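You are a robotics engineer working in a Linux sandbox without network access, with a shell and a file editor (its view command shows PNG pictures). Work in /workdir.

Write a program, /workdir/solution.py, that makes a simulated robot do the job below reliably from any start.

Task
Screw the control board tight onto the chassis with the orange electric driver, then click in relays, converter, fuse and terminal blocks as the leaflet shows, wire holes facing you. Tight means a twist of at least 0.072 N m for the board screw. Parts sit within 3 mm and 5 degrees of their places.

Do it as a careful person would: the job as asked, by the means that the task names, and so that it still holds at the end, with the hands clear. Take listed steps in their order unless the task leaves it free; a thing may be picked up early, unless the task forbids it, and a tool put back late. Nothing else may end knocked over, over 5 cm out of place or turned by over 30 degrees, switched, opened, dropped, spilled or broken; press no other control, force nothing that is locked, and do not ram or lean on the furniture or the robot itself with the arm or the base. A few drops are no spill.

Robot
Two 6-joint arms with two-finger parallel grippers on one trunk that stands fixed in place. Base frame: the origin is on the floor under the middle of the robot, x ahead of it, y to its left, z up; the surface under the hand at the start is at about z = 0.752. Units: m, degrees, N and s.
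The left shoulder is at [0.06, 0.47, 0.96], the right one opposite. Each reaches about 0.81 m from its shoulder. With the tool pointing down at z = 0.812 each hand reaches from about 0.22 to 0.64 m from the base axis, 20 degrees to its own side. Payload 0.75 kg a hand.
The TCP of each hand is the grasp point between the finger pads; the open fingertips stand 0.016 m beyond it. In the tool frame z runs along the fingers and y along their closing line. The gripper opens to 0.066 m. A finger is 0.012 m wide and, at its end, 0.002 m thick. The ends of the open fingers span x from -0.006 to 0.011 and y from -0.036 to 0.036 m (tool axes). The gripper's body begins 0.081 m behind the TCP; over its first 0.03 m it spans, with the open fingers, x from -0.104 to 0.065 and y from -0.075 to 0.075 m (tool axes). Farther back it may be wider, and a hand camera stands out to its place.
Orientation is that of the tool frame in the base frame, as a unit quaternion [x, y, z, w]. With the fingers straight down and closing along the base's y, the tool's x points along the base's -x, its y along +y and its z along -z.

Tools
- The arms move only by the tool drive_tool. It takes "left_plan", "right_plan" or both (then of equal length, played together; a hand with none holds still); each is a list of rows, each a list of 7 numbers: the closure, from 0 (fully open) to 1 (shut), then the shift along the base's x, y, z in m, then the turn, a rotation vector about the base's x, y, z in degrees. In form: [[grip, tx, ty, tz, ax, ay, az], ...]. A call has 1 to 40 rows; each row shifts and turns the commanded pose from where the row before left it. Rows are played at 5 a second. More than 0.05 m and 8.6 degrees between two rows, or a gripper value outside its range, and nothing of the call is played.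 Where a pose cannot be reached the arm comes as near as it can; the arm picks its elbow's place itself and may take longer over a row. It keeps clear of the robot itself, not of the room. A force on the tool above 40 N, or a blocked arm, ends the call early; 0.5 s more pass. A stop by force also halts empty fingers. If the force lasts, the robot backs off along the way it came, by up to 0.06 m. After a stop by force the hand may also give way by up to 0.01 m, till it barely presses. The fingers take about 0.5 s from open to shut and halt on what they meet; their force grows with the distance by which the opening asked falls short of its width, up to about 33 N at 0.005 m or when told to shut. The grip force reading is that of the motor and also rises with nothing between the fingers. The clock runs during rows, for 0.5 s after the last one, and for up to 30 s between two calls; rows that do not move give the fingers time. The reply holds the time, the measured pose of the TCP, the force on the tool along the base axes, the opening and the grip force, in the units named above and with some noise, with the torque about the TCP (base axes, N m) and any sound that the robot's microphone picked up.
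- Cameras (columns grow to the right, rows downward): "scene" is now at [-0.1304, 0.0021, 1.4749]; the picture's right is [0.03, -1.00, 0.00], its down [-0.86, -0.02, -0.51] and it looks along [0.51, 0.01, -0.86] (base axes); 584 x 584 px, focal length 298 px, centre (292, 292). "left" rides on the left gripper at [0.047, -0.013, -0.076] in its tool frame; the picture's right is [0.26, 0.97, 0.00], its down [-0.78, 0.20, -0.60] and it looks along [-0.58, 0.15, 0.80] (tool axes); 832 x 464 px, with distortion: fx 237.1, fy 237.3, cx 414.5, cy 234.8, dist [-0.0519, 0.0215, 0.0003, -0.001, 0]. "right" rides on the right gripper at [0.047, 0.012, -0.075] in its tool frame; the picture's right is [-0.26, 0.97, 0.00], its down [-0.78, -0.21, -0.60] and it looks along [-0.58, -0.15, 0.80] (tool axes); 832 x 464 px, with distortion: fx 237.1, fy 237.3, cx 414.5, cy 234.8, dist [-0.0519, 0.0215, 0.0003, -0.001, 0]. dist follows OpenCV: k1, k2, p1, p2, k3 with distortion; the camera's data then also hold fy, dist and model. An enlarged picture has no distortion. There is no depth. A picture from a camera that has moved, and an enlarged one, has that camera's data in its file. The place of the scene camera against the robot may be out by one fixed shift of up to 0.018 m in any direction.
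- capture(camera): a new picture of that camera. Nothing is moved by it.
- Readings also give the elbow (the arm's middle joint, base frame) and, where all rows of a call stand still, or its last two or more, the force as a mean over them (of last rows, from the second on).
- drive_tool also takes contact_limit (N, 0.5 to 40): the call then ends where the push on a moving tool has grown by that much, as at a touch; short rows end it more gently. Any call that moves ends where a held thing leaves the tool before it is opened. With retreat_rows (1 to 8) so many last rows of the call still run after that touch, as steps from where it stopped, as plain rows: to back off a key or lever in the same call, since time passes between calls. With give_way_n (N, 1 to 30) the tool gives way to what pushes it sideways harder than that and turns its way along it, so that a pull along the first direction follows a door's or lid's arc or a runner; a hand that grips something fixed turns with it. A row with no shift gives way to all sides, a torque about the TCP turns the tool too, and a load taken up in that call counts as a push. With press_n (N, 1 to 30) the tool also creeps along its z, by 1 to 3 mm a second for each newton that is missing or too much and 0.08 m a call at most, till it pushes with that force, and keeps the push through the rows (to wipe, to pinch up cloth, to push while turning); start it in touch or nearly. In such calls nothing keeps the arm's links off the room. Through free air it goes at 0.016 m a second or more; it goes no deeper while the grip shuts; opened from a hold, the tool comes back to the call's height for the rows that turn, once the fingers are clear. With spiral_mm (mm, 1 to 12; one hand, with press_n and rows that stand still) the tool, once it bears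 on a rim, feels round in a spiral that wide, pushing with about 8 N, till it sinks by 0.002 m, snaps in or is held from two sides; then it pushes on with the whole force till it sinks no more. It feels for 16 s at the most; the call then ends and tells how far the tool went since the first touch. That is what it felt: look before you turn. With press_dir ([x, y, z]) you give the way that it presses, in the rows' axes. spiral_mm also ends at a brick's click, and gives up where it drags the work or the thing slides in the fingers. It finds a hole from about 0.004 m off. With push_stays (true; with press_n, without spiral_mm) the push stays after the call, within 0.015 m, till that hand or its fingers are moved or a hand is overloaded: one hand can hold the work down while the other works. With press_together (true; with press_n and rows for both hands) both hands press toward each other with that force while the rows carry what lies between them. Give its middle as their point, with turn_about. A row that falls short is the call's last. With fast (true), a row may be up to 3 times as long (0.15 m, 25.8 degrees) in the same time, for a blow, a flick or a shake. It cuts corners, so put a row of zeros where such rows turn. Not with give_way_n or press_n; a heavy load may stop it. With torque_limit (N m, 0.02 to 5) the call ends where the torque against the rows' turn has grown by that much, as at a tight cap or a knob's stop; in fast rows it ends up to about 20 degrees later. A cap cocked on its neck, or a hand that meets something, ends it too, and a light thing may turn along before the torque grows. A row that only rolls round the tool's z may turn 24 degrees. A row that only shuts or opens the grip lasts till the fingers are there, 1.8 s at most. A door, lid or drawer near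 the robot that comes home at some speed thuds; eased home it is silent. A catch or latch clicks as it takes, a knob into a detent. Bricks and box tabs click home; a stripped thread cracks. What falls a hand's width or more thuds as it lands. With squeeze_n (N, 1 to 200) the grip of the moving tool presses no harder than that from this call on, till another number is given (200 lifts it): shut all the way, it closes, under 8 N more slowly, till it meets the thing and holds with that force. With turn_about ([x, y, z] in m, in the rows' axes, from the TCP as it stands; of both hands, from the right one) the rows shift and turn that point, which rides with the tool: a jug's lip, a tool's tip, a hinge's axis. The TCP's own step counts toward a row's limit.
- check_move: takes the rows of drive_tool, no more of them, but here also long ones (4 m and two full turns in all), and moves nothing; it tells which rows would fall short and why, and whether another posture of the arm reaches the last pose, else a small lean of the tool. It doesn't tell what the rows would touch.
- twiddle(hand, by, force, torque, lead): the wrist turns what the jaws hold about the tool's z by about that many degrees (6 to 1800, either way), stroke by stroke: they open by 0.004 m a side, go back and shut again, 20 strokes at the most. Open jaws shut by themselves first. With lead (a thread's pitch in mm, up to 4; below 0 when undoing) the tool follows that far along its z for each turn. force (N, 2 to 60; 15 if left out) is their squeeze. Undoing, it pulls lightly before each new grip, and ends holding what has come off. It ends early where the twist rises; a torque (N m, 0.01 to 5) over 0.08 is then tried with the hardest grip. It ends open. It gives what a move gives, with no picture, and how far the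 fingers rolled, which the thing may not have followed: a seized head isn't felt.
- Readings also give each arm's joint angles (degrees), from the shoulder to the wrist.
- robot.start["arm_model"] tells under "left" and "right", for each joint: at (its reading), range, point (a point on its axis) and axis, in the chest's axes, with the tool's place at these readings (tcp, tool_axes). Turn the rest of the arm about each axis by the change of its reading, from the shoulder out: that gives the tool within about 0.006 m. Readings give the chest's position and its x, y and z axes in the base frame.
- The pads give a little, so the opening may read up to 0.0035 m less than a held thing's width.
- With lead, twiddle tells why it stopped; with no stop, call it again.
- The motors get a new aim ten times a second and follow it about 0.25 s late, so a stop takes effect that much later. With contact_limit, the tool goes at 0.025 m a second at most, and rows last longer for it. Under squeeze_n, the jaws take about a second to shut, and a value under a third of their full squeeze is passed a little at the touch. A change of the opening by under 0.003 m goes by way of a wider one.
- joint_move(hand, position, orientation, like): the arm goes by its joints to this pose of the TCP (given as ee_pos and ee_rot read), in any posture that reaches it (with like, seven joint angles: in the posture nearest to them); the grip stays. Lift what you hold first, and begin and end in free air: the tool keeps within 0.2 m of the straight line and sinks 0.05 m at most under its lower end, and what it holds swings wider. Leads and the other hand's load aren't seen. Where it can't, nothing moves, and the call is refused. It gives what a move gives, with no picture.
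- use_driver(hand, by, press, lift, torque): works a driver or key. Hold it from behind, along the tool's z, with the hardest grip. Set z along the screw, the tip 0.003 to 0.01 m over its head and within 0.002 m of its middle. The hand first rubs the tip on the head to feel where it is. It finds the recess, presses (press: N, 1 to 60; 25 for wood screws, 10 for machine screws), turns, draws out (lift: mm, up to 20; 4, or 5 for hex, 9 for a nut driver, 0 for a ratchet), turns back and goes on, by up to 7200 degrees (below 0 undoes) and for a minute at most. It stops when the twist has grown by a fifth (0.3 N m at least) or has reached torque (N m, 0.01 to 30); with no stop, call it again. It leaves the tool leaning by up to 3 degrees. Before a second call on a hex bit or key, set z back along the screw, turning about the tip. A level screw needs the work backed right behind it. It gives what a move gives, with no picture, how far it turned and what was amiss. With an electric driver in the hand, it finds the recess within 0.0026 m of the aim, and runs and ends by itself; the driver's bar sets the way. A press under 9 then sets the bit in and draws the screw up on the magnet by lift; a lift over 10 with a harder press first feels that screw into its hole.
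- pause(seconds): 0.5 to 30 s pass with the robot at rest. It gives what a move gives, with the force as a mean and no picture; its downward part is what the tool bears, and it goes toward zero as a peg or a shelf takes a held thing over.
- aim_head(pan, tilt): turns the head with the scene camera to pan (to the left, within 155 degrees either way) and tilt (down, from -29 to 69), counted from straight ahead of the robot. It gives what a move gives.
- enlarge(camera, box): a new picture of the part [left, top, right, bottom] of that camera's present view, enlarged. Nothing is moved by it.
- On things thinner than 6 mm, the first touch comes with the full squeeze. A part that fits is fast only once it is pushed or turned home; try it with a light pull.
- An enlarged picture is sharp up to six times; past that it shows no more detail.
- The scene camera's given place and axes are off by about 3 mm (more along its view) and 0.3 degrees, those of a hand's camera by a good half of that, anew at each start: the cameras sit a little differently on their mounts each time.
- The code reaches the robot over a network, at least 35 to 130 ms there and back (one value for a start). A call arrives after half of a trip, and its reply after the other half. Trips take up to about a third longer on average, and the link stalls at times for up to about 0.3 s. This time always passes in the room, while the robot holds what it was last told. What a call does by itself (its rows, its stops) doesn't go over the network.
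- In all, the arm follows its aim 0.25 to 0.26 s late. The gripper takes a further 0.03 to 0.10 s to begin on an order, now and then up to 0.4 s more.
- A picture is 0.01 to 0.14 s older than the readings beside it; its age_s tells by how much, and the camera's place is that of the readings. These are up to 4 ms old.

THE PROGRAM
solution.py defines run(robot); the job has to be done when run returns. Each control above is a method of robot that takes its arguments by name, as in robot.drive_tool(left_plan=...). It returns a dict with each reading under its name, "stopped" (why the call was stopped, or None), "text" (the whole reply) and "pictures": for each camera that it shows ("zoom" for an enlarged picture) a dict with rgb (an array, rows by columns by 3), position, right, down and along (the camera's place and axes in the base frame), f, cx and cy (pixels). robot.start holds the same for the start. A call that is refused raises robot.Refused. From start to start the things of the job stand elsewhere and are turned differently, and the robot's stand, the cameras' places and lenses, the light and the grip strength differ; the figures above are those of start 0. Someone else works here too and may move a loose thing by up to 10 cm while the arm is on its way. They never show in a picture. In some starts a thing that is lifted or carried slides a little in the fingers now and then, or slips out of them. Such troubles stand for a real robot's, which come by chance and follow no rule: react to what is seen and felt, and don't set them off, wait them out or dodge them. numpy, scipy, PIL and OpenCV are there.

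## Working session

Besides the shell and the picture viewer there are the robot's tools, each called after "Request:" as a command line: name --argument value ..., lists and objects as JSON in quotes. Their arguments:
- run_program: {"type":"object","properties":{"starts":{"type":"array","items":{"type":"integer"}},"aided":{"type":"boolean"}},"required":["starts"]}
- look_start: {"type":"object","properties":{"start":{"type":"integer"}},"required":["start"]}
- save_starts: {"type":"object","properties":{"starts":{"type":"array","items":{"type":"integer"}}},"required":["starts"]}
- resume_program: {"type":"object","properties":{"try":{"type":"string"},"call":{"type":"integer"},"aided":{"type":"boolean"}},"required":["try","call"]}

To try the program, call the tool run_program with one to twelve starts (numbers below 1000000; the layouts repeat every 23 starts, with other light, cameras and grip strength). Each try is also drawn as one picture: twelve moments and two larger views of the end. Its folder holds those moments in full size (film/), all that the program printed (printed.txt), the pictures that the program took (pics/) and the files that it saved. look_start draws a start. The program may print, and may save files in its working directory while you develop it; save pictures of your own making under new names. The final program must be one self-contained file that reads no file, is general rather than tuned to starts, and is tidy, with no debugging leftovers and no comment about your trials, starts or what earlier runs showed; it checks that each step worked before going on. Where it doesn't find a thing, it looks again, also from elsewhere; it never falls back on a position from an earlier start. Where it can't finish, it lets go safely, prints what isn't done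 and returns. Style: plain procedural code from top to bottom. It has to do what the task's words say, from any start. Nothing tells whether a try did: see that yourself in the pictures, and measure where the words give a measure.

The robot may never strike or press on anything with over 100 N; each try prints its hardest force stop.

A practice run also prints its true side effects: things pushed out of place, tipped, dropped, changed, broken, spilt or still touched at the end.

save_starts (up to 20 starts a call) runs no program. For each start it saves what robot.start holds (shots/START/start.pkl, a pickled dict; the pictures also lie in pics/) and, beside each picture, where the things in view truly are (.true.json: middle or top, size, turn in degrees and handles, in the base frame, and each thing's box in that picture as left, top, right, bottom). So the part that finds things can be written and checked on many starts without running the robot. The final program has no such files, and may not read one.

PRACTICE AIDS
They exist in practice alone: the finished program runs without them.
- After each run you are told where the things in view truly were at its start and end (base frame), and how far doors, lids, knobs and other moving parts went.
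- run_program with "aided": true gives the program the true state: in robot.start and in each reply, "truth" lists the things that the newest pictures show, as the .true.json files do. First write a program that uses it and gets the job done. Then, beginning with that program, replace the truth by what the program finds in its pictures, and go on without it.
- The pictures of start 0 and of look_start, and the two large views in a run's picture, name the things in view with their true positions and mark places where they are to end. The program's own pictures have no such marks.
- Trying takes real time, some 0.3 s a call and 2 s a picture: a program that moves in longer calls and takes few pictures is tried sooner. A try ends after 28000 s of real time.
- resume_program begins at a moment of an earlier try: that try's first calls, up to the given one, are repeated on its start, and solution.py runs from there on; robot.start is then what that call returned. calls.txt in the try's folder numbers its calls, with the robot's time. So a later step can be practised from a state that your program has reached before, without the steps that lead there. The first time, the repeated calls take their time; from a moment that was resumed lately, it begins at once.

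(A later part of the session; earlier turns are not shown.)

View /workdir/view/b.jpg

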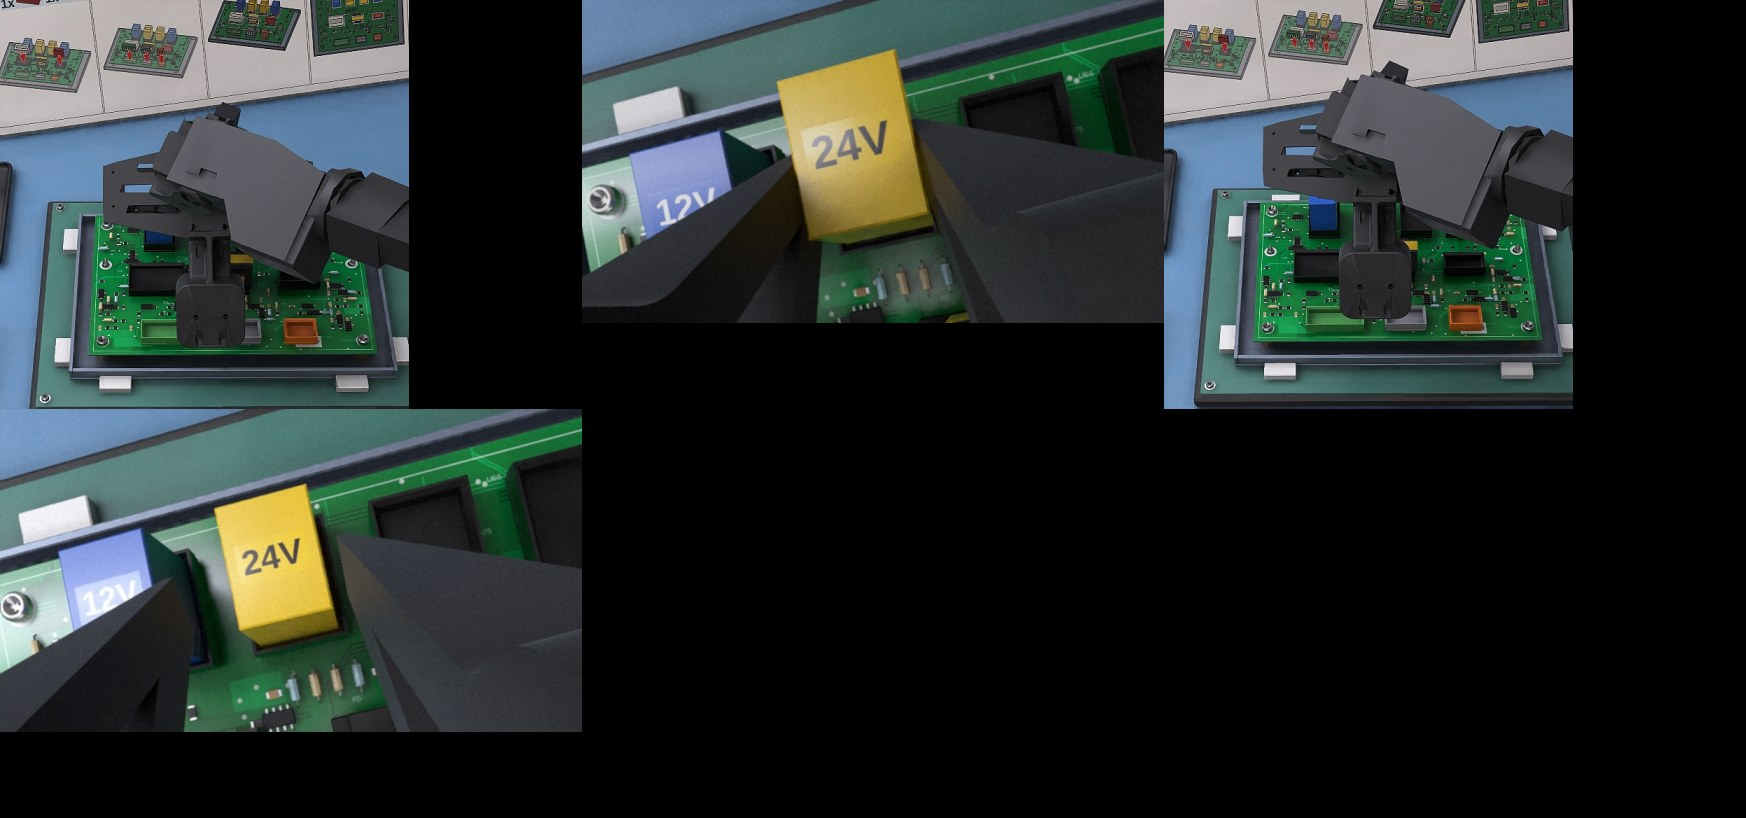

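```bash
cd /workdir && grep -E "^\[(50[56]|512|522|532)\]" runs/036_start144/out.txt | sed -E 's/ +/ /g' | cut -c1-170; grep -h "\] pin" runs/03[0-6]*/out.txt | awk '{n++; if ($3<=25 || $4<=0.45) b++} END {print n, b}'; grep -h "\] seated" runs/03[0-6]*/out.txt | grep -v -E "board|driver" | sed -E 's/.*(relay|converter|fuse|block) //' | awk '$1<25 || $2<0.5' | cut -c1-100
```

```text
[506] pin 226 0.822 [-0.27 0.36 -0.5 0.09 -0.18 0.05]
[506] pin 73 0.664 [-0.38 0.07 -0.01 -0.04 -0.12 0.2 ]
[506] load 36 1 [ 1.68 -0.15 1.14 0.98 -0.62 0.52] tip [ 1.48 -0.6 0.98]
[512] pin 196 0.831 [-0.38 0.41 -0.55 0.04 -0.16 0.05]
[512] pin 76 0.691 [-0.55 0.43 -0.14 -0.07 -0.08 0.16]
[512] load 35 1 [ 0.15 0.28 0.2 0.05 -0.33 0.15] tip [0.03 0.23 0.12]
[522] pin 262 0.834 [-0.02 0.38 -0.43 0.04 -0.22 0.06]
[522] pin 52 0.369 [-0.11 0.37 0.04 -0.02 -0.1 0.09]
[522] seated yellow relay 0 0 [0. 0. 0. 0. 0. 0.]
[522] saved trouble t=679 cpu=76
[532] stock holder 97 97 1.29
[532] stock driver 141 163 1.18
[532] stock leaflet 120 160 1.07
[532] stock board rest 68 68 1.27
[532] stock terminal tray 88 92 1.25
[532] stock relay tray 78 81 1.25
[532] stock screw plate 83 87 1.24
[532] stock blue relay 74 77 1.93
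[532] stock yellow relay 51 59 1.75
[532] stock converter 71 76 1.69
[532] stock fuse 56 57 1.91
[532] stock green terminal block 65 69 1.78
[532] stock grey terminal block 49 62 1.69
[532] stock orange terminal block 52 59 1.58
[532] try yellow relay [ 0.63 -0.04 0.76] 19 0.528 1.16
[532] try yellow relay [ 0.63 -0.03 0.76] 19 0.543 1.17
[532] try yellow relay [ 0.64 -0.04 0.76] 17 0.447 1.04
[532] try yellow relay [ 0.64 -0.03 0.76] 18 0.474 1.08
[532] found yellow relay [605.89 -32.69 769.5 ] -4.86 0.00388 19 0.543 1.17
[532] marks yellow relay 2 1 0.686 0.228
[532] print yellow relay 0.191 0.2
[532] plan yellow relay [0.65 0.24 0.76] left cost 2.41 pitch 30 width 0.021 skew 0 stop (array([0.35, 0.14, 0.74]), np.float64(0.0))
6899 898
0 0 [0. 0. 0. 0. 0. 0.]
```

```bash
cd /workdir && sed -n 110,330p src/c_vis.py
```

```text
def rays(picture, pixels):
    flat = (np.asarray(pixels, float) - picture["centre"]) / picture["f"]
    return unit(np.concatenate([flat, np.ones_like(flat[..., :1])], -1) @ picture["frame"][:3, :3].T)


def on_level(picture, pixels, height):
    """Where the pixels' rays meet a level plane."""
    eye, way = picture["frame"][:3, 3], rays(picture, pixels)
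    return eye + way * ((height - eye[2]) / np.minimum(way[..., 2:], -1e-3))


def sample(image, pixels):
    flat = np.asarray(pixels, np.float32).reshape(-1, 2)
    padded = np.resize(flat, (-(-len(flat) // 1024), 1024, 2))
    values = cv2.remap(image, padded, None, cv2.INTER_LINEAR, borderMode=cv2.BORDER_CONSTANT)
    return values.reshape((-1,) + image.shape[2:])[:len(flat)].reshape(np.shape(pixels)[:-1] + image.shape[2:])


def packed(solids):
    return np.reshape([centre for centre, _ in solids], (-1, 4, 4)), np.reshape([half for _, half in solids], (-1, 3))


def hidden(eye, points, solids):
    """Which points have one of the solids between them and the eye."""
    if not len(points):
        return np.zeros(0, bool)
    centres, halves = packed(solids)
    middle = points.mean(0)
    near = norm(np.cross(centres[:, :3, 3] - middle, unit(eye - middle))) < norm(halves) + norm(points - middle).max()
    centres, halves = centres[near], halves[near, None]
    start = (points - centres[:, None, :3, 3]) @ centres[:, :3, :3]
    way = (eye - points) @ centres[:, :3, :3] + 1e-12
    a, b = (-halves - start) / way, (halves - start) / way
    enter = np.maximum(np.minimum(a, b).max(-1), 0)
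    return ((np.minimum(np.maximum(a, b).min(-1), 1) - enter) * norm(way) > 0.3 * MM).any(0)


def visible_edges(picture, model, frame, blockers=()):
    """The model's samples that the picture shows, their outward normals in it, and which are creases."""
    edges, eye = model["edges"], picture["frame"][:3, 3]
    view = unit(carry(inverse(frame), eye) - edges[:, AT])
    a, b = (view * edges[:, FACE_A]).sum(1), (view * edges[:, FACE_B]).sum(1)
    flat = (edges[:, FACE_A] == edges[:, FACE_B]).all(1)
    crease = ~flat & (np.minimum(a, b) > 0.2) & (edges[:, CREASE] > 0)
    points = carry(frame, edges[:, AT])
    pixels = project(picture, points)
    along = (project(picture, carry(frame, edges[:, AT] + 1e-4 * edges[:, ALONG])) - pixels) / 1e-4
    apart = np.arange(len(edges)) * 0.618 % 1 < norm(along) * edges[:, SPAN] / 3.5
    facing = np.where(flat, a > 0.15, crease | (a * b < 0))
    keep = np.flatnonzero(facing & apart & (sample(picture["free"], pixels) > 250))
    keep = keep[~hidden(eye, points[keep], placed(model.get("solids", []), frame) + list(blockers))]
    edges, pixels, along = edges[keep], pixels[keep], unit(along[keep])
    inward = project(picture, carry(frame, edges[:, AT] + 1e-4 * edges[:, INWARD])) - pixels
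    normals = along[:, ::-1] * [1, -1]
    return keep, normals * -np.sign((normals * inward).sum(1))[:, None], crease[keep]


def edge_strength(edges, inner, outer, backdrop):
    """How much nearer to an edge's own colour its inner side is than its outer side. Bare metal has no colour of its
    own: there it counts how much more the inner side stands out from the backdrop, and on a thread that it is grey."""
    light = edges[..., LIGHT]
    scale = np.stack([light, 1 + 0 * light, 1 + 0 * light], -1)
    coloured = norm((outer - edges[..., TONE]) * scale) - norm((inner - edges[..., TONE]) * scale)
    grey = np.where(light == THREADED, 0.58 - 2 * norm(inner[..., 1:]), np.inf)
    return np.where(light > 0, coloured, np.minimum(norm(inner - backdrop) - norm(outer - backdrop), grey))


def match_edges(picture, model, frame, reach, blockers=()):
    """For each visible sample, the nearest fitting edge within reach (pixels) along its normal."""
    keep, normals, crease = visible_edges(picture, model, frame, blockers)
    if not len(keep):
        return keep, np.zeros((0, 2)), normals, np.zeros(0)
    edges = model["edges"][keep]
    pixels = project(picture, carry(frame, edges[:, AT]))
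    steps = np.arange(-reach - 4, reach + 4.1)
    line = pixels[:, None] + steps[:, None] * normals[:, None]
    sideways = normals[:, None, ::-1] * [1.2, -1.2]
    profile = sample(picture["rgb"], np.stack([line - sideways, line, line + sideways])).mean(0)
    tones = tone(profile)
    inner, outer = tones[:, 2:-6], tones[:, 6:-2]
    shade = np.abs(inner - outer)[..., 0] * np.exp(-(norm((outer - inner)[..., 1:]) / 0.3) ** 2)
    strength = np.where(crease[:, None], shade, edge_strength(edges[:, None], inner, outer, tones[:, -1:]))
    slope = norm(profile[:, 2:] - profile[:, :-2])
    peak = (slope[:, 3:-3] >= slope[:, 2:-4]) & (slope[:, 3:-3] >= slope[:, 4:-2])
    score = np.tanh(strength / 0.35) * peak * np.exp(-0.5 * (steps[4:-4] / reach) ** 2)
    best, row = score.argmax(1), np.arange(len(keep))
    window = slope[row[:, None], best[:, None] + np.arange(1, 6)]
    window = np.clip(np.minimum(window, window[:, 2:3]) - 0.4 * window[:, 2:3], 1e-9, None)
    offset = steps[4:-4][best] + window @ np.arange(-2, 3) / window.sum(1)
    weight = np.clip((score[row, best] - 0.12) / 0.25, 0, 1)
    return keep, pixels + offset[:, None] * normals, normals, weight


def fit(pictures, model, frame, sigma, reaches=(10, 6, 4, 3), blockers=(), centre=None, prior=None):
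    """Refine a thing's frame in one or more pictures; sigma tells how far it may lie from the prior."""
    prior = frame if prior is None else prior
    centre = prior[:3, 3] if centre is None else centre
    information = np.diag(sigma ** -2.0)
    for reach in reaches:
        matches = [match_edges(picture, model, frame, reach, blockers) for picture in pictures]
        weight = np.concatenate([match[3] for match in matches])
        for cut in (reach, reach / 2, reach / 4):
            rows, misses = [], []
            for picture, (keep, found, normals, _) in zip(pictures, matches):
                points = carry(frame, model["edges"][keep, AT])
                local = carry(inverse(picture["frame"]), points)
                pull = np.c_[normals, -(normals * local[:, :2]).sum(1) / local[:, 2]] * picture["f"] / local[:, 2:]
                pull = pull @ picture["frame"][:3, :3].T
                rows.append(np.c_[pull, np.cross(points - centre, pull)])
                misses.append(((found - project(picture, points)) * normals).sum(1))
            rows, miss = np.vstack(rows), np.concatenate(misses)
            trust = weight / (1 + (miss / cut) ** 2) ** 2 / max(1, cut) ** 2
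            total = rows.T @ (rows * trust[:, None]) + information
            pull = rows.T @ (trust * miss) - information @ twist_between(prior, frame, centre)
            frame = nudged(frame, np.linalg.solve(total, pull), centre)
    hits = int(((np.abs(miss) < 1.3) & (weight > 0.3)).sum())
    share = hits / max(len(miss), 1)
    return {"frame": frame, "hits": hits, "shown": len(miss), "share": share, "score": hits * share,
            "covariance": np.linalg.inv(total)}


def rank_frames(picture, model, frames, blur, blockers=()):
    """A coarse score for each of many frames that all show the thing much as the first does."""
    keep, normals, crease = visible_edges(picture, model, frames[0], blockers)
    some = np.flatnonzero(~crease)[::max(1, len(keep) // 250)]
    if not len(some):
        return np.zeros(len(frames))
    edges, normals, frames = model["edges"][keep[some]], normals[some], np.asarray(frames)
    if ("soft", blur) not in picture:
        picture["soft", blur] = cv2.GaussianBlur(tone(picture["rgb"]), (0, 0), blur * 0.6)
    pixels = project(picture, edges[:, AT] @ frames[:, :3, :3].transpose(0, 2, 1) + frames[:, None, :3, 3])
    sides = [sample(picture["soft", blur], pixels + side * blur * normals) for side in (-1, 1, 2.5)]
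    free = sample(picture["free"], pixels) > 250
    return (np.tanh(edge_strength(edges, *sides) / 0.35) * free).mean(1)


def search(pictures, model, frame, sigma, blockers=(), centre=None, tries=3):
    """Like fit, for a thing that may lie many pixels from where it is expected."""
    centre = frame[:3, 3] if centre is None else centre
    twists = np.vstack([np.zeros(6), np.random.default_rng(0).normal(size=(3000, 6)) * sigma * 1.2])
    frames = np.tile(np.eye(4), (len(twists), 1, 1))
    frames[:, :3, :3] = Rotation.from_rotvec(twists[:, 3:]).as_matrix()
    frames[:, :3, 3] = centre + twists[:, :3]
    frames = frames @ shifted(frame, -centre)
    scores, widest = np.zeros(len(frames)), 2
    for picture in pictures:
        shown = model["edges"][visible_edges(picture, model, frame, blockers)[0][::5], AT]
        if len(shown):
            pixels = np.array([project(picture, carry(other, shown)) for other in frames[:20]])
            blur = int(np.clip(np.median(norm(pixels - pixels[0])) / 3.5, 2, 9))
            scores += rank_frames(picture, model, frames, blur, blockers)
            widest = max(widest, blur)
    reaches = (2 * widest + 2, widest + 4, widest + 2, 4, 3)
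    fits = [fit(pictures, model, frames[i], sigma, reaches, blockers, centre, frame)
            for i in {0, *np.argsort(-scores)[:tries]}]
    return max(fits, key=lambda found: found["score"])
```

```bash
cd /workdir && grep -H "^While" runs/02[5-9]*/out.txt runs/03*/out.txt runs/034*/printed.txt | sed -E 's/.*: //; s/(blue|yellow) relay|converter|fuse|(green|grey|orange) terminal block/PART/; s/(left|right) (hand|arm)/\2/' | sort | uniq -c | sort -rn; grep -n "def play" -A48 src/f_move.py; for f in $(grep -l "slipped" runs/02[5-9]*/out.txt runs/03*/out.txt); do echo $f; grep -v -E "pin|sight|glide|marks" $f | grep -B3 "slipped" | sed -E 's/ +/ /g' | cut -c1-150; done
```

```text
     15 the arm was stopped on its way
     10 the screw isn't where it was seen
     10 the PART isn't where it was seen
      8 the hands can't meet at the driver
      7 the screw doesn't get tight
      6 no hand can get at the screw
      6 no hand can bring it to its place
      6 no board is to be seen
      4 something is in the way of the hand
      4 no hand can get at the PART
      2 the hand doesn't reach
      2 the PART has left the hand
      2 the PART doesn't sit home
      2 no PART is to be seen
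      1 the screw doesn't go in
      1 the fingers didn't close on the screw as they should
      1 the driver has left the hand
      1 the driver doesn't go down its holder
      1 the board has left the hand
      1 the arm doesn't get to where it is sent
      1 the PART isn't where the hand left it
      1 the PART doesn't click in
      1 no screw is to be seen
31:def play(job, arm, aims, grips=None, **options):
32-    """Send joint aims to the arm as rows of drive_tool."""
33-    grips = [arm["grip"]] * len(aims) if grips is None else grips
34-    aims = np.clip(aims, JOINT_LOW - JOINT_RESERVE, JOINT_HIGH + JOINT_RESERVE)
35-    for first in range(0, len(aims), 40):
36-        rows = []
37-        for aim, grip in zip(aims[first:first + 40], grips[first:]):
38-            step = twist_between(chain(arm, arm["aim"])[0], chain(arm, aim)[0]).round(9)
39-            rows.append([float(grip), *step[:3].tolist(), *np.degrees(step[3:]).tolist()])
40-            arm["aim"], arm["grip"] = np.array(aim), grip
41-        reply = take_readings(job, job["robot"].drive_tool(**{arm["name"] + "_plan": rows}, **options))
42-        job["heard"] += str(reply.get("heard") or "")
43-        if reply["stopped"] or "out of reach" in reply["text"] or np.abs(arm["q"] - arm["aim"]).max() > 14:
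44-            note("out of step", arm["name"], arm["q"], arm["aim"])  # DEV
45-            take_readings(job, job["robot"].pause(seconds=0.5))
46-            arm["aim"], arm["in step"] = arm["q"] - lag(arm, arm["q"], 0), False
47-            break
48-    for each in job["arms"]:
49-        if each["load"] and each["opening"] < 2 * MM:
50-            lost, each["load"] = each["load"], None
51-            lose(job, lost, hand_frame(each)[:3, 3])
52-            raise Trouble("the " + lost["kind"] + " has left the " + each["name"] + " hand")
53-    return reply
54-
55-
56-def check_free(arm, reply):
57-    """Make sure that a move through free air met nothing."""
58-    if reply["stopped"] and "left the tool" not in reply["stopped"]:
59-        raise Trouble("the " + arm["name"] + " arm was stopped on its way")
60-
61-
62-def paced(arm, aims, speed):
63-    """Rows that lead smoothly from the first of these aims through the others; speed is in m/s."""
64-    fine = [aims[0]]
65-    for a, b in zip(aims, aims[1:]):
66-        fine.extend(np.linspace(a, b, int(np.abs(b - a).max() / 3) + 2)[1:])
67-    frames, turns = [chain(arm, q)[0] for q in fine], np.diff(fine, axis=0)
68-    steps = np.array([twist_between(a, b) for a, b in zip(frames, frames[1:])])
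69-    spare = np.array([strength_left(arm, q, burden(arm)) for q in fine[1:]])
70-    seconds = np.max([norm(steps[:, :3]) / speed, 0.3 * norm(steps[:, 3:]) / speed, np.abs(turns).max(1) / 50,
71-                      -turns[:, 1] / np.maximum(40 * spare, 1.5)], 0)
72-    clock = np.r_[0, np.cumsum(seconds + 1e-9)]
73-    count = int(clock[-1] / 0.2) + 1
74-    pace = np.r_[0.5, np.ones(count - 1), 0.5] if clock[-1] * speed > 0.02 else np.ones(count)
75-    times = np.cumsum(pace) / pace.sum() * clock[-1]
76-    return list(np.array([np.interp(times, clock, column) for column in np.transpose(fine)]).T)
77-
78-
79-def get_in_step(job, arm, aim=None):
```

```bash
cd /workdir && for f in $(grep -l -E "has left the|sit home|click in$" runs/02[5-9]*/out.txt runs/03*/out.txt); do echo $f; grep -v -E "pin|sight|glide|marks" $f | grep -B4 -E "has left the|sit home|click in$" | sed -E 's/ +/ /g' | cut -c1-150; done; sed -n 79,260p src/f_move.py
```

```text
runs/025_start46/out.txt
[752] push 19 [ 0.43 0.25 2.07 -0.07 0.14 -0.06] [-3.3 -4.1 25.1]
[753] push 24 [ 0.4 0.17 1.99 0.28 -0.42 -0.58] [ 0.7 0.4 30.4]
[754] push 2 [ 0.4 0.53 2.34 -0.15 -0.05 -0.19] [-3.7 -5.4 6.4]
[758] load 39 0.796 [ 0.02 0.03 0.51 -0.12 0.55 -0.71] tip [0.12 0.05 0.5 ]
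While trying to click in the orange terminal block at (-57, -52.2): the orange terminal block doesn't click in
runs/028_start70/out.txt
[732] plan orange terminal block [ 0.36 -0.14 0.75] right cost 0.143 pitch 15 width 0.014 skew 0 stop None
[736] close orange terminal block 44 44 1.69 [-0.13 -0.02 0.12 -0.11 0.11 0.19]
[738] near 135 0.964 0.94 [ 0.29 -0.07 -0.26 -0.04 -0.88 0.22]
[740] opening 12.8 14 [-0.78 1.17 -0.55 -0.33 -0.27 0.06]
While trying to click in the orange terminal block at (-57, -52.2): the orange terminal block has left the right hand
runs/028_start71/out.txt
[325] out of step right [ 12.69 -10.62 126.96 -42.2 0.01 30.3 ] [-35.08 -28.65 110.35 0.59 86.63 -0.41]
[328] load 202 0.882 [-0.45 -0.15 -3.06 0.85 0.04 0.95] tip [-0.38 0.01 -3.13]
 # 329 drive_tool {'stopped': 'stopped in row 12 (left hand): the held thing left the tool; the commanded pose is now the measured one', 'heard': 'cli
[329] out of step left [-50.95 8.1 103.71 -14.89 38.85 18.6 ] [-42.27 14.07 103.96 50.99 38.38 -79.29]
While trying to tighten the screw at (63, 100): the driver has left the left hand
runs/030_start81/out.txt
[452] stir 0 0 [ 0.22 -0.49 -6.9 ]
[453] push 11 [ 0.31 -0.28 0. 0.24 0.3 -0.27] [-1.5 -2.5 15. ]
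[454] push 2 [ 0.36 -0.33 0.06 0.35 0.04 -0.44] [-1.2 -1.9 12. ]
[459] seated yellow relay 131 0.829 [-0.93 -0.09 0.85 -0.5 -3.5 -0.59]
While trying to click in the yellow relay at (48.3, 19): the yellow relay doesn't sit home
runs/031_start111/out.txt
 # 552 drive_tool {'heard': 'snap'}
[552] push 11 [ 0.75 1.14 0.97 0.11 -0.37 -0.3 ] [ 2. -1.7 2.6]
[553] push 2 [ 0.95 0.98 0.73 0. 0.04 -0.04] [-3.2 4.6 5.8]
[558] seated fuse 151 0.987 [-0.55 0.33 0.82 -0.52 -3.47 0.16]
While trying to click in the fuse at (-1.8, -55.3): the fuse doesn't sit home
runs/032_start119/out.txt
[48] near 723 0.85 0.861 [ 0.31 -0.08 0.14 0.03 0.03 0.02]
[50] settle miss [-1.48 -0.57 -1.2 0.23 -0.01 -0.13] [-0.3 1. -1.1]
[51] settle miss [ 0.53 -0.49 -0.09 0.03 -0.18 -0.26] [-0.5 -0.3 -0.7]
[52] opening 25.7 27 [-0.55 0.91 -0.04 -0.06 -0.09 -0.17]
While trying to seat the board: the board has left the left hand
def get_in_step(job, arm, aim=None):
    """Tell the arm by its joints to be where it is, or at an aim close by, so that its aim is known exactly."""
    aim = np.clip(arm["q"] - lag(arm, arm["q"], 0) if aim is None else aim, JOINT_LOW, JOINT_HIGH)
    tool = chain(arm, aim)[0]
    try:
        take_readings(job, job["robot"].joint_move(
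            hand=arm["name"], position=tool[:3, 3].tolist(), like=np.insert(aim * arm["signs"], 2, 0).tolist(),
            orientation=Rotation.from_matrix(tool[:3, :3]).as_quat().tolist()))
        arm["aim"], arm["in step"] = aim, True
    except job["robot"].Refused as refusal:
        print("The", arm["name"], "arm goes on from its reading:", refusal)


def line_joints(arm, q, goal):
    """Postures along the straight way to the goal frame, or None."""
    start, route = hand_frame(arm, q), [q]
    twist = twist_between(start, goal)
    count = int(max(norm(twist[:3]) / 0.012, norm(twist[3:]) / 0.05)) + 1
    for share in np.arange(1, count + 1) / count:
        q = joints_for(arm, nudged(start, twist * share), q)
        if q is None or np.abs(q - route[-1]).max() > 25:
            return None
        route.append(q)
    return route


def glide(job, arm, goal, speed=0.05, learn=True, **options):
    """Move the hand along a straight line."""
    route = line_joints(arm, arm["q"], goal)
    if route is None:
        raise Trouble("the " + arm["name"] + " hand doesn't reach")
    ways = np.tanh(np.diff(route, axis=0) / 0.05)
    aims = [q - lag(arm, q, way) for q, way in zip(route, [ways[0], *ways])]
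    rows = paced(arm, [arm["aim"], aims[0]], 0.15) + paced(arm, aims, speed)
    reply = play(job, arm, rows + rows[-1:], **options)
    if learn and arm["in step"]:
        learn_lag(arm, route[-1], ways[-1])
    note("glide miss", twist_between(goal, hand_frame(arm)) / spread(1, 1), arm["force"])  # DEV
    return reply


def settle(job, arm, goal, within):
    """Glide to the goal, and draw each joint on by what it lacks if the hand comes to rest too far from it."""
    if not arm["in step"]:
        get_in_step(job, arm)
    check_free(arm, glide(job, arm, goal))
    for _ in range(3):
        miss = (hand_frame(arm) - goal)[:3, 3]
        if norm(miss * [1, 1, 0.6]) < within:
            break
        if arm["force"] @ unit(miss) > 11:
            raise Trouble("something is in the way of the " + arm["name"] + " hand")
        q = joints_for(arm, goal, arm["q"])
        way = np.tanh((q - arm["q"]) / 0.05)
        lead, least = arm["aim"] - arm["q"], -lag(arm, q, 0.7 * way)
        aim = q + np.where((least - lead) * way > 0, least, lead)
        check_free(arm, play(job, arm, paced(arm, [arm["aim"], aim], 0.1)))
        note("settle miss", twist_between(goal, hand_frame(arm)) / spread(1, 1), arm["force"])  # DEV


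def push(job, arm, goal, force, rest=1, stir=0.0):
    """Move to the goal, or till something is in the way, and bear down there with about this force; with stir, the
    aim then goes twice round a circle of that radius."""
    q, deeper = (joints_for(arm, shifted(goal, -Z * depth), arm["q"], -2) for depth in (0, 2 * MM))
    if q is None or deeper is None:
        raise Trouble("the " + arm["name"] + " hand doesn't reach")
    way = np.tanh((deeper - arm["q"]) / 0.05)
    tip = chain(arm, q)[0] @ (arm["hold"] if arm["load"] else np.eye(4))
    start, end = arm["q"] - lag(arm, arm["q"], way), q - lag(arm, q, way)
    beyond = end - force * jacobian(arm, q, tip[:3, 3])[2] / JOINT_STIFFNESS
    rows = paced(arm, [arm["aim"], start], 0.15) + paced(arm, [start, end], 0.02) + paced(arm, [end, beyond], 0.04)
    sideways = np.degrees(np.linalg.pinv(jacobian(arm, q), 0.02)[:, :3])
    rows += [beyond + sideways @ turn(Z, angle)[:, 0] * stir for angle in range(0, 720, 60) if stir]
    reply = play(job, arm, rows + [beyond] * rest)
    note("push", force, twist_between(goal, hand_frame(arm), tip[:3, 3]) / spread(1, 1), arm["force"])  # DEV
    return reply


def set_opening(job, arm, width, **options):
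    return play(job, arm, [arm["aim"]], [float(np.clip(1 - width / 0.066, 0, 1))], **options)


def skin(solids, step):
    """Points all over the solids."""
    points = [np.zeros((0, 3))]
    for centre, half in solids:
        grid = np.stack(np.meshgrid(*(np.linspace(-1, 1, int(2 * h / step) + 2) for h in half)), -1).reshape(-1, 3)
        points.append(carry(centre, grid[np.abs(grid).max(1) == 1] * half))
    return np.vstack(points)


def distances(points, obstacles):
    """From each of the packed solids to each point; below zero inside."""
    centres, halves = obstacles
    beyond = np.abs((points - centres[:, None, :3, 3]) @ centres[:, :3, :3]) - halves[:, None]
    return norm(np.maximum(beyond, 0)) + np.minimum(beyond.max(-1), 0)


def gap(points, obstacles):
    """The least distance between points and packed solids, up to 4 cm."""
    middle = points.mean(0, keepdims=True)
    near = distances(middle, obstacles)[:, 0] < norm(points - middle).max() + 0.04
    return distances(points, (obstacles[0][near], obstacles[1][near])).min(initial=0.04)


def hand_shape(arm, opening, load=()):
    """Groups of points in the tool frame, each with the room that it needs beyond the fingers'."""
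    fingers = finger_outline(opening, mm(0, 4, 9, 15, 22, 30, 40, 52, 70))
    fingers = np.concatenate([fingers, (fingers[:, ::2] + fingers[:, 1::2]) / 2], 1).reshape(-1, 3)
    if "skin" not in arm:
        arm["skin"] = [(skin([box], 0.012), 3 * MM) for box in gripper_solids(arm)]
    return [(fingers, 0)] + arm["skin"] + ([(skin(load, 0.015), 0)] if load else [])


def present_shape(arm):
    return hand_shape(arm, arm["opening"], placed(arm["load"]["model"]["solids"], arm["hold"]) if arm["load"] else ())


def clearance(arm, q, shape, obstacles):
    hand, joints = hand_frame(arm, q), chain(arm, q)[2]
    forearm = gap(np.linspace(joints[2], joints[3], 10), (obstacles[0], obstacles[1] + 0.05))
    return min(forearm, *(gap(carry(hand, points), obstacles) - room for points, room in shape))


def obstacles_for(job, arm=None, but=()):
    """The things on the bench, packed; for an arm, the other arm and its load as well."""
    solids = solids_of(standing(job, but))
    if arm:
        other = other_arm(job, arm)
        solids += arm_solids(other) + ([] if any(other["load"] is thing for thing in but) else load_solids(other))
    return packed(solids)


def raised(arm, q, height, fold=0):
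    """The posture with the hand about that much higher and, by fold degrees of the elbow, nearer."""
    angle = np.degrees(height / max(norm(chain(arm, q)[2][3, :2] - arm["shoulder"][:2]), 0.3))
    fold = np.clip(135 - q[2], 0, fold)
    wrist = (angle - fold / 2) * np.cos(np.radians(q[3]))
    return np.clip(q + [0, -angle - fold / 2, fold, 0, wrist, 0], JOINT_LOW, JOINT_HIGH)


def drawn_in(arm, q):
    """The posture with the elbow folded and the hand tipped up to keep its height, which relieves the shoulder."""
    axes = chain(arm, q)[0][:3, :3]
    axes = turn(unit(np.cross(axes[:, 2], Z)), 32) @ axes
    wrist = chain(arm, q + [0, -1.5, 20, 0, 0, 0])[2][3]
    return np.clip(ideal_joints(arm, pose(wrist + axes[:, 2] * HAND, axes), q), JOINT_LOW + 5, JOINT_HIGH - 5)


def route_room(arm, route, shape, obstacles, enough):
    """By how much a route keeps more room than it should; gives up below enough."""
    postures = np.array(route[:1] + paced(arm, route, 0.1))
    points = np.array([chain(arm, q)[0][:3, 3] for q in postures])
    gone = np.r_[0, np.cumsum(norm(np.diff(points, axis=0)))]
    first, last = (clearance(arm, q, shape, obstacles) for q in (route[0], route[-1]))
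    wanted = np.minimum(0.022, np.minimum(first + 0.12 * gone, last + 0.12 * (gone[-1] - gone)) - 3 * MM)
    room = 1.0
    for i in np.argsort(np.arange(len(postures)) * 0.618 % 1):
        room = min(room, clearance(arm, postures[i], shape, obstacles) - wanted[i])
        if room < enough:
            break
    return room


def find_route(job, arm, goal):
    shape, obstacles, outsets = present_shape(arm), obstacles_for(job, arm), [[arm["q"]]]
    if strength_left(arm, arm["q"], burden(arm)) < min(0.08, strength_left(arm, goal, burden(arm)) - 0.03):
        outsets.insert(0, [arm["q"], drawn_in(arm, arm["q"])])
    best, best_room = None, -0.008
    for outset in outsets:
        ends = [(q, hand_frame(arm, q)[2, 3]) for q in (outset[-1], goal)]
        for extra, fold in [(None, 0), (0.01, 0), (0.04, 0), (0.08, 0), (0.03, 40), (0.14, 0), (0.08, 70), (0.22, 0),
                            (0.2, 50), (0.3, 20)]:
            over = [raised(arm, q, max(ends[0][1], ends[1][1]) + extra - z, fold) for q, z in ends if extra]
            room = route_room(arm, outset + over + [goal], shape, obstacles, best_room)
            if room > best_room:
                best, best_room = outset + over + [goal], room
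            if room > 0:
                return best
    return best
```

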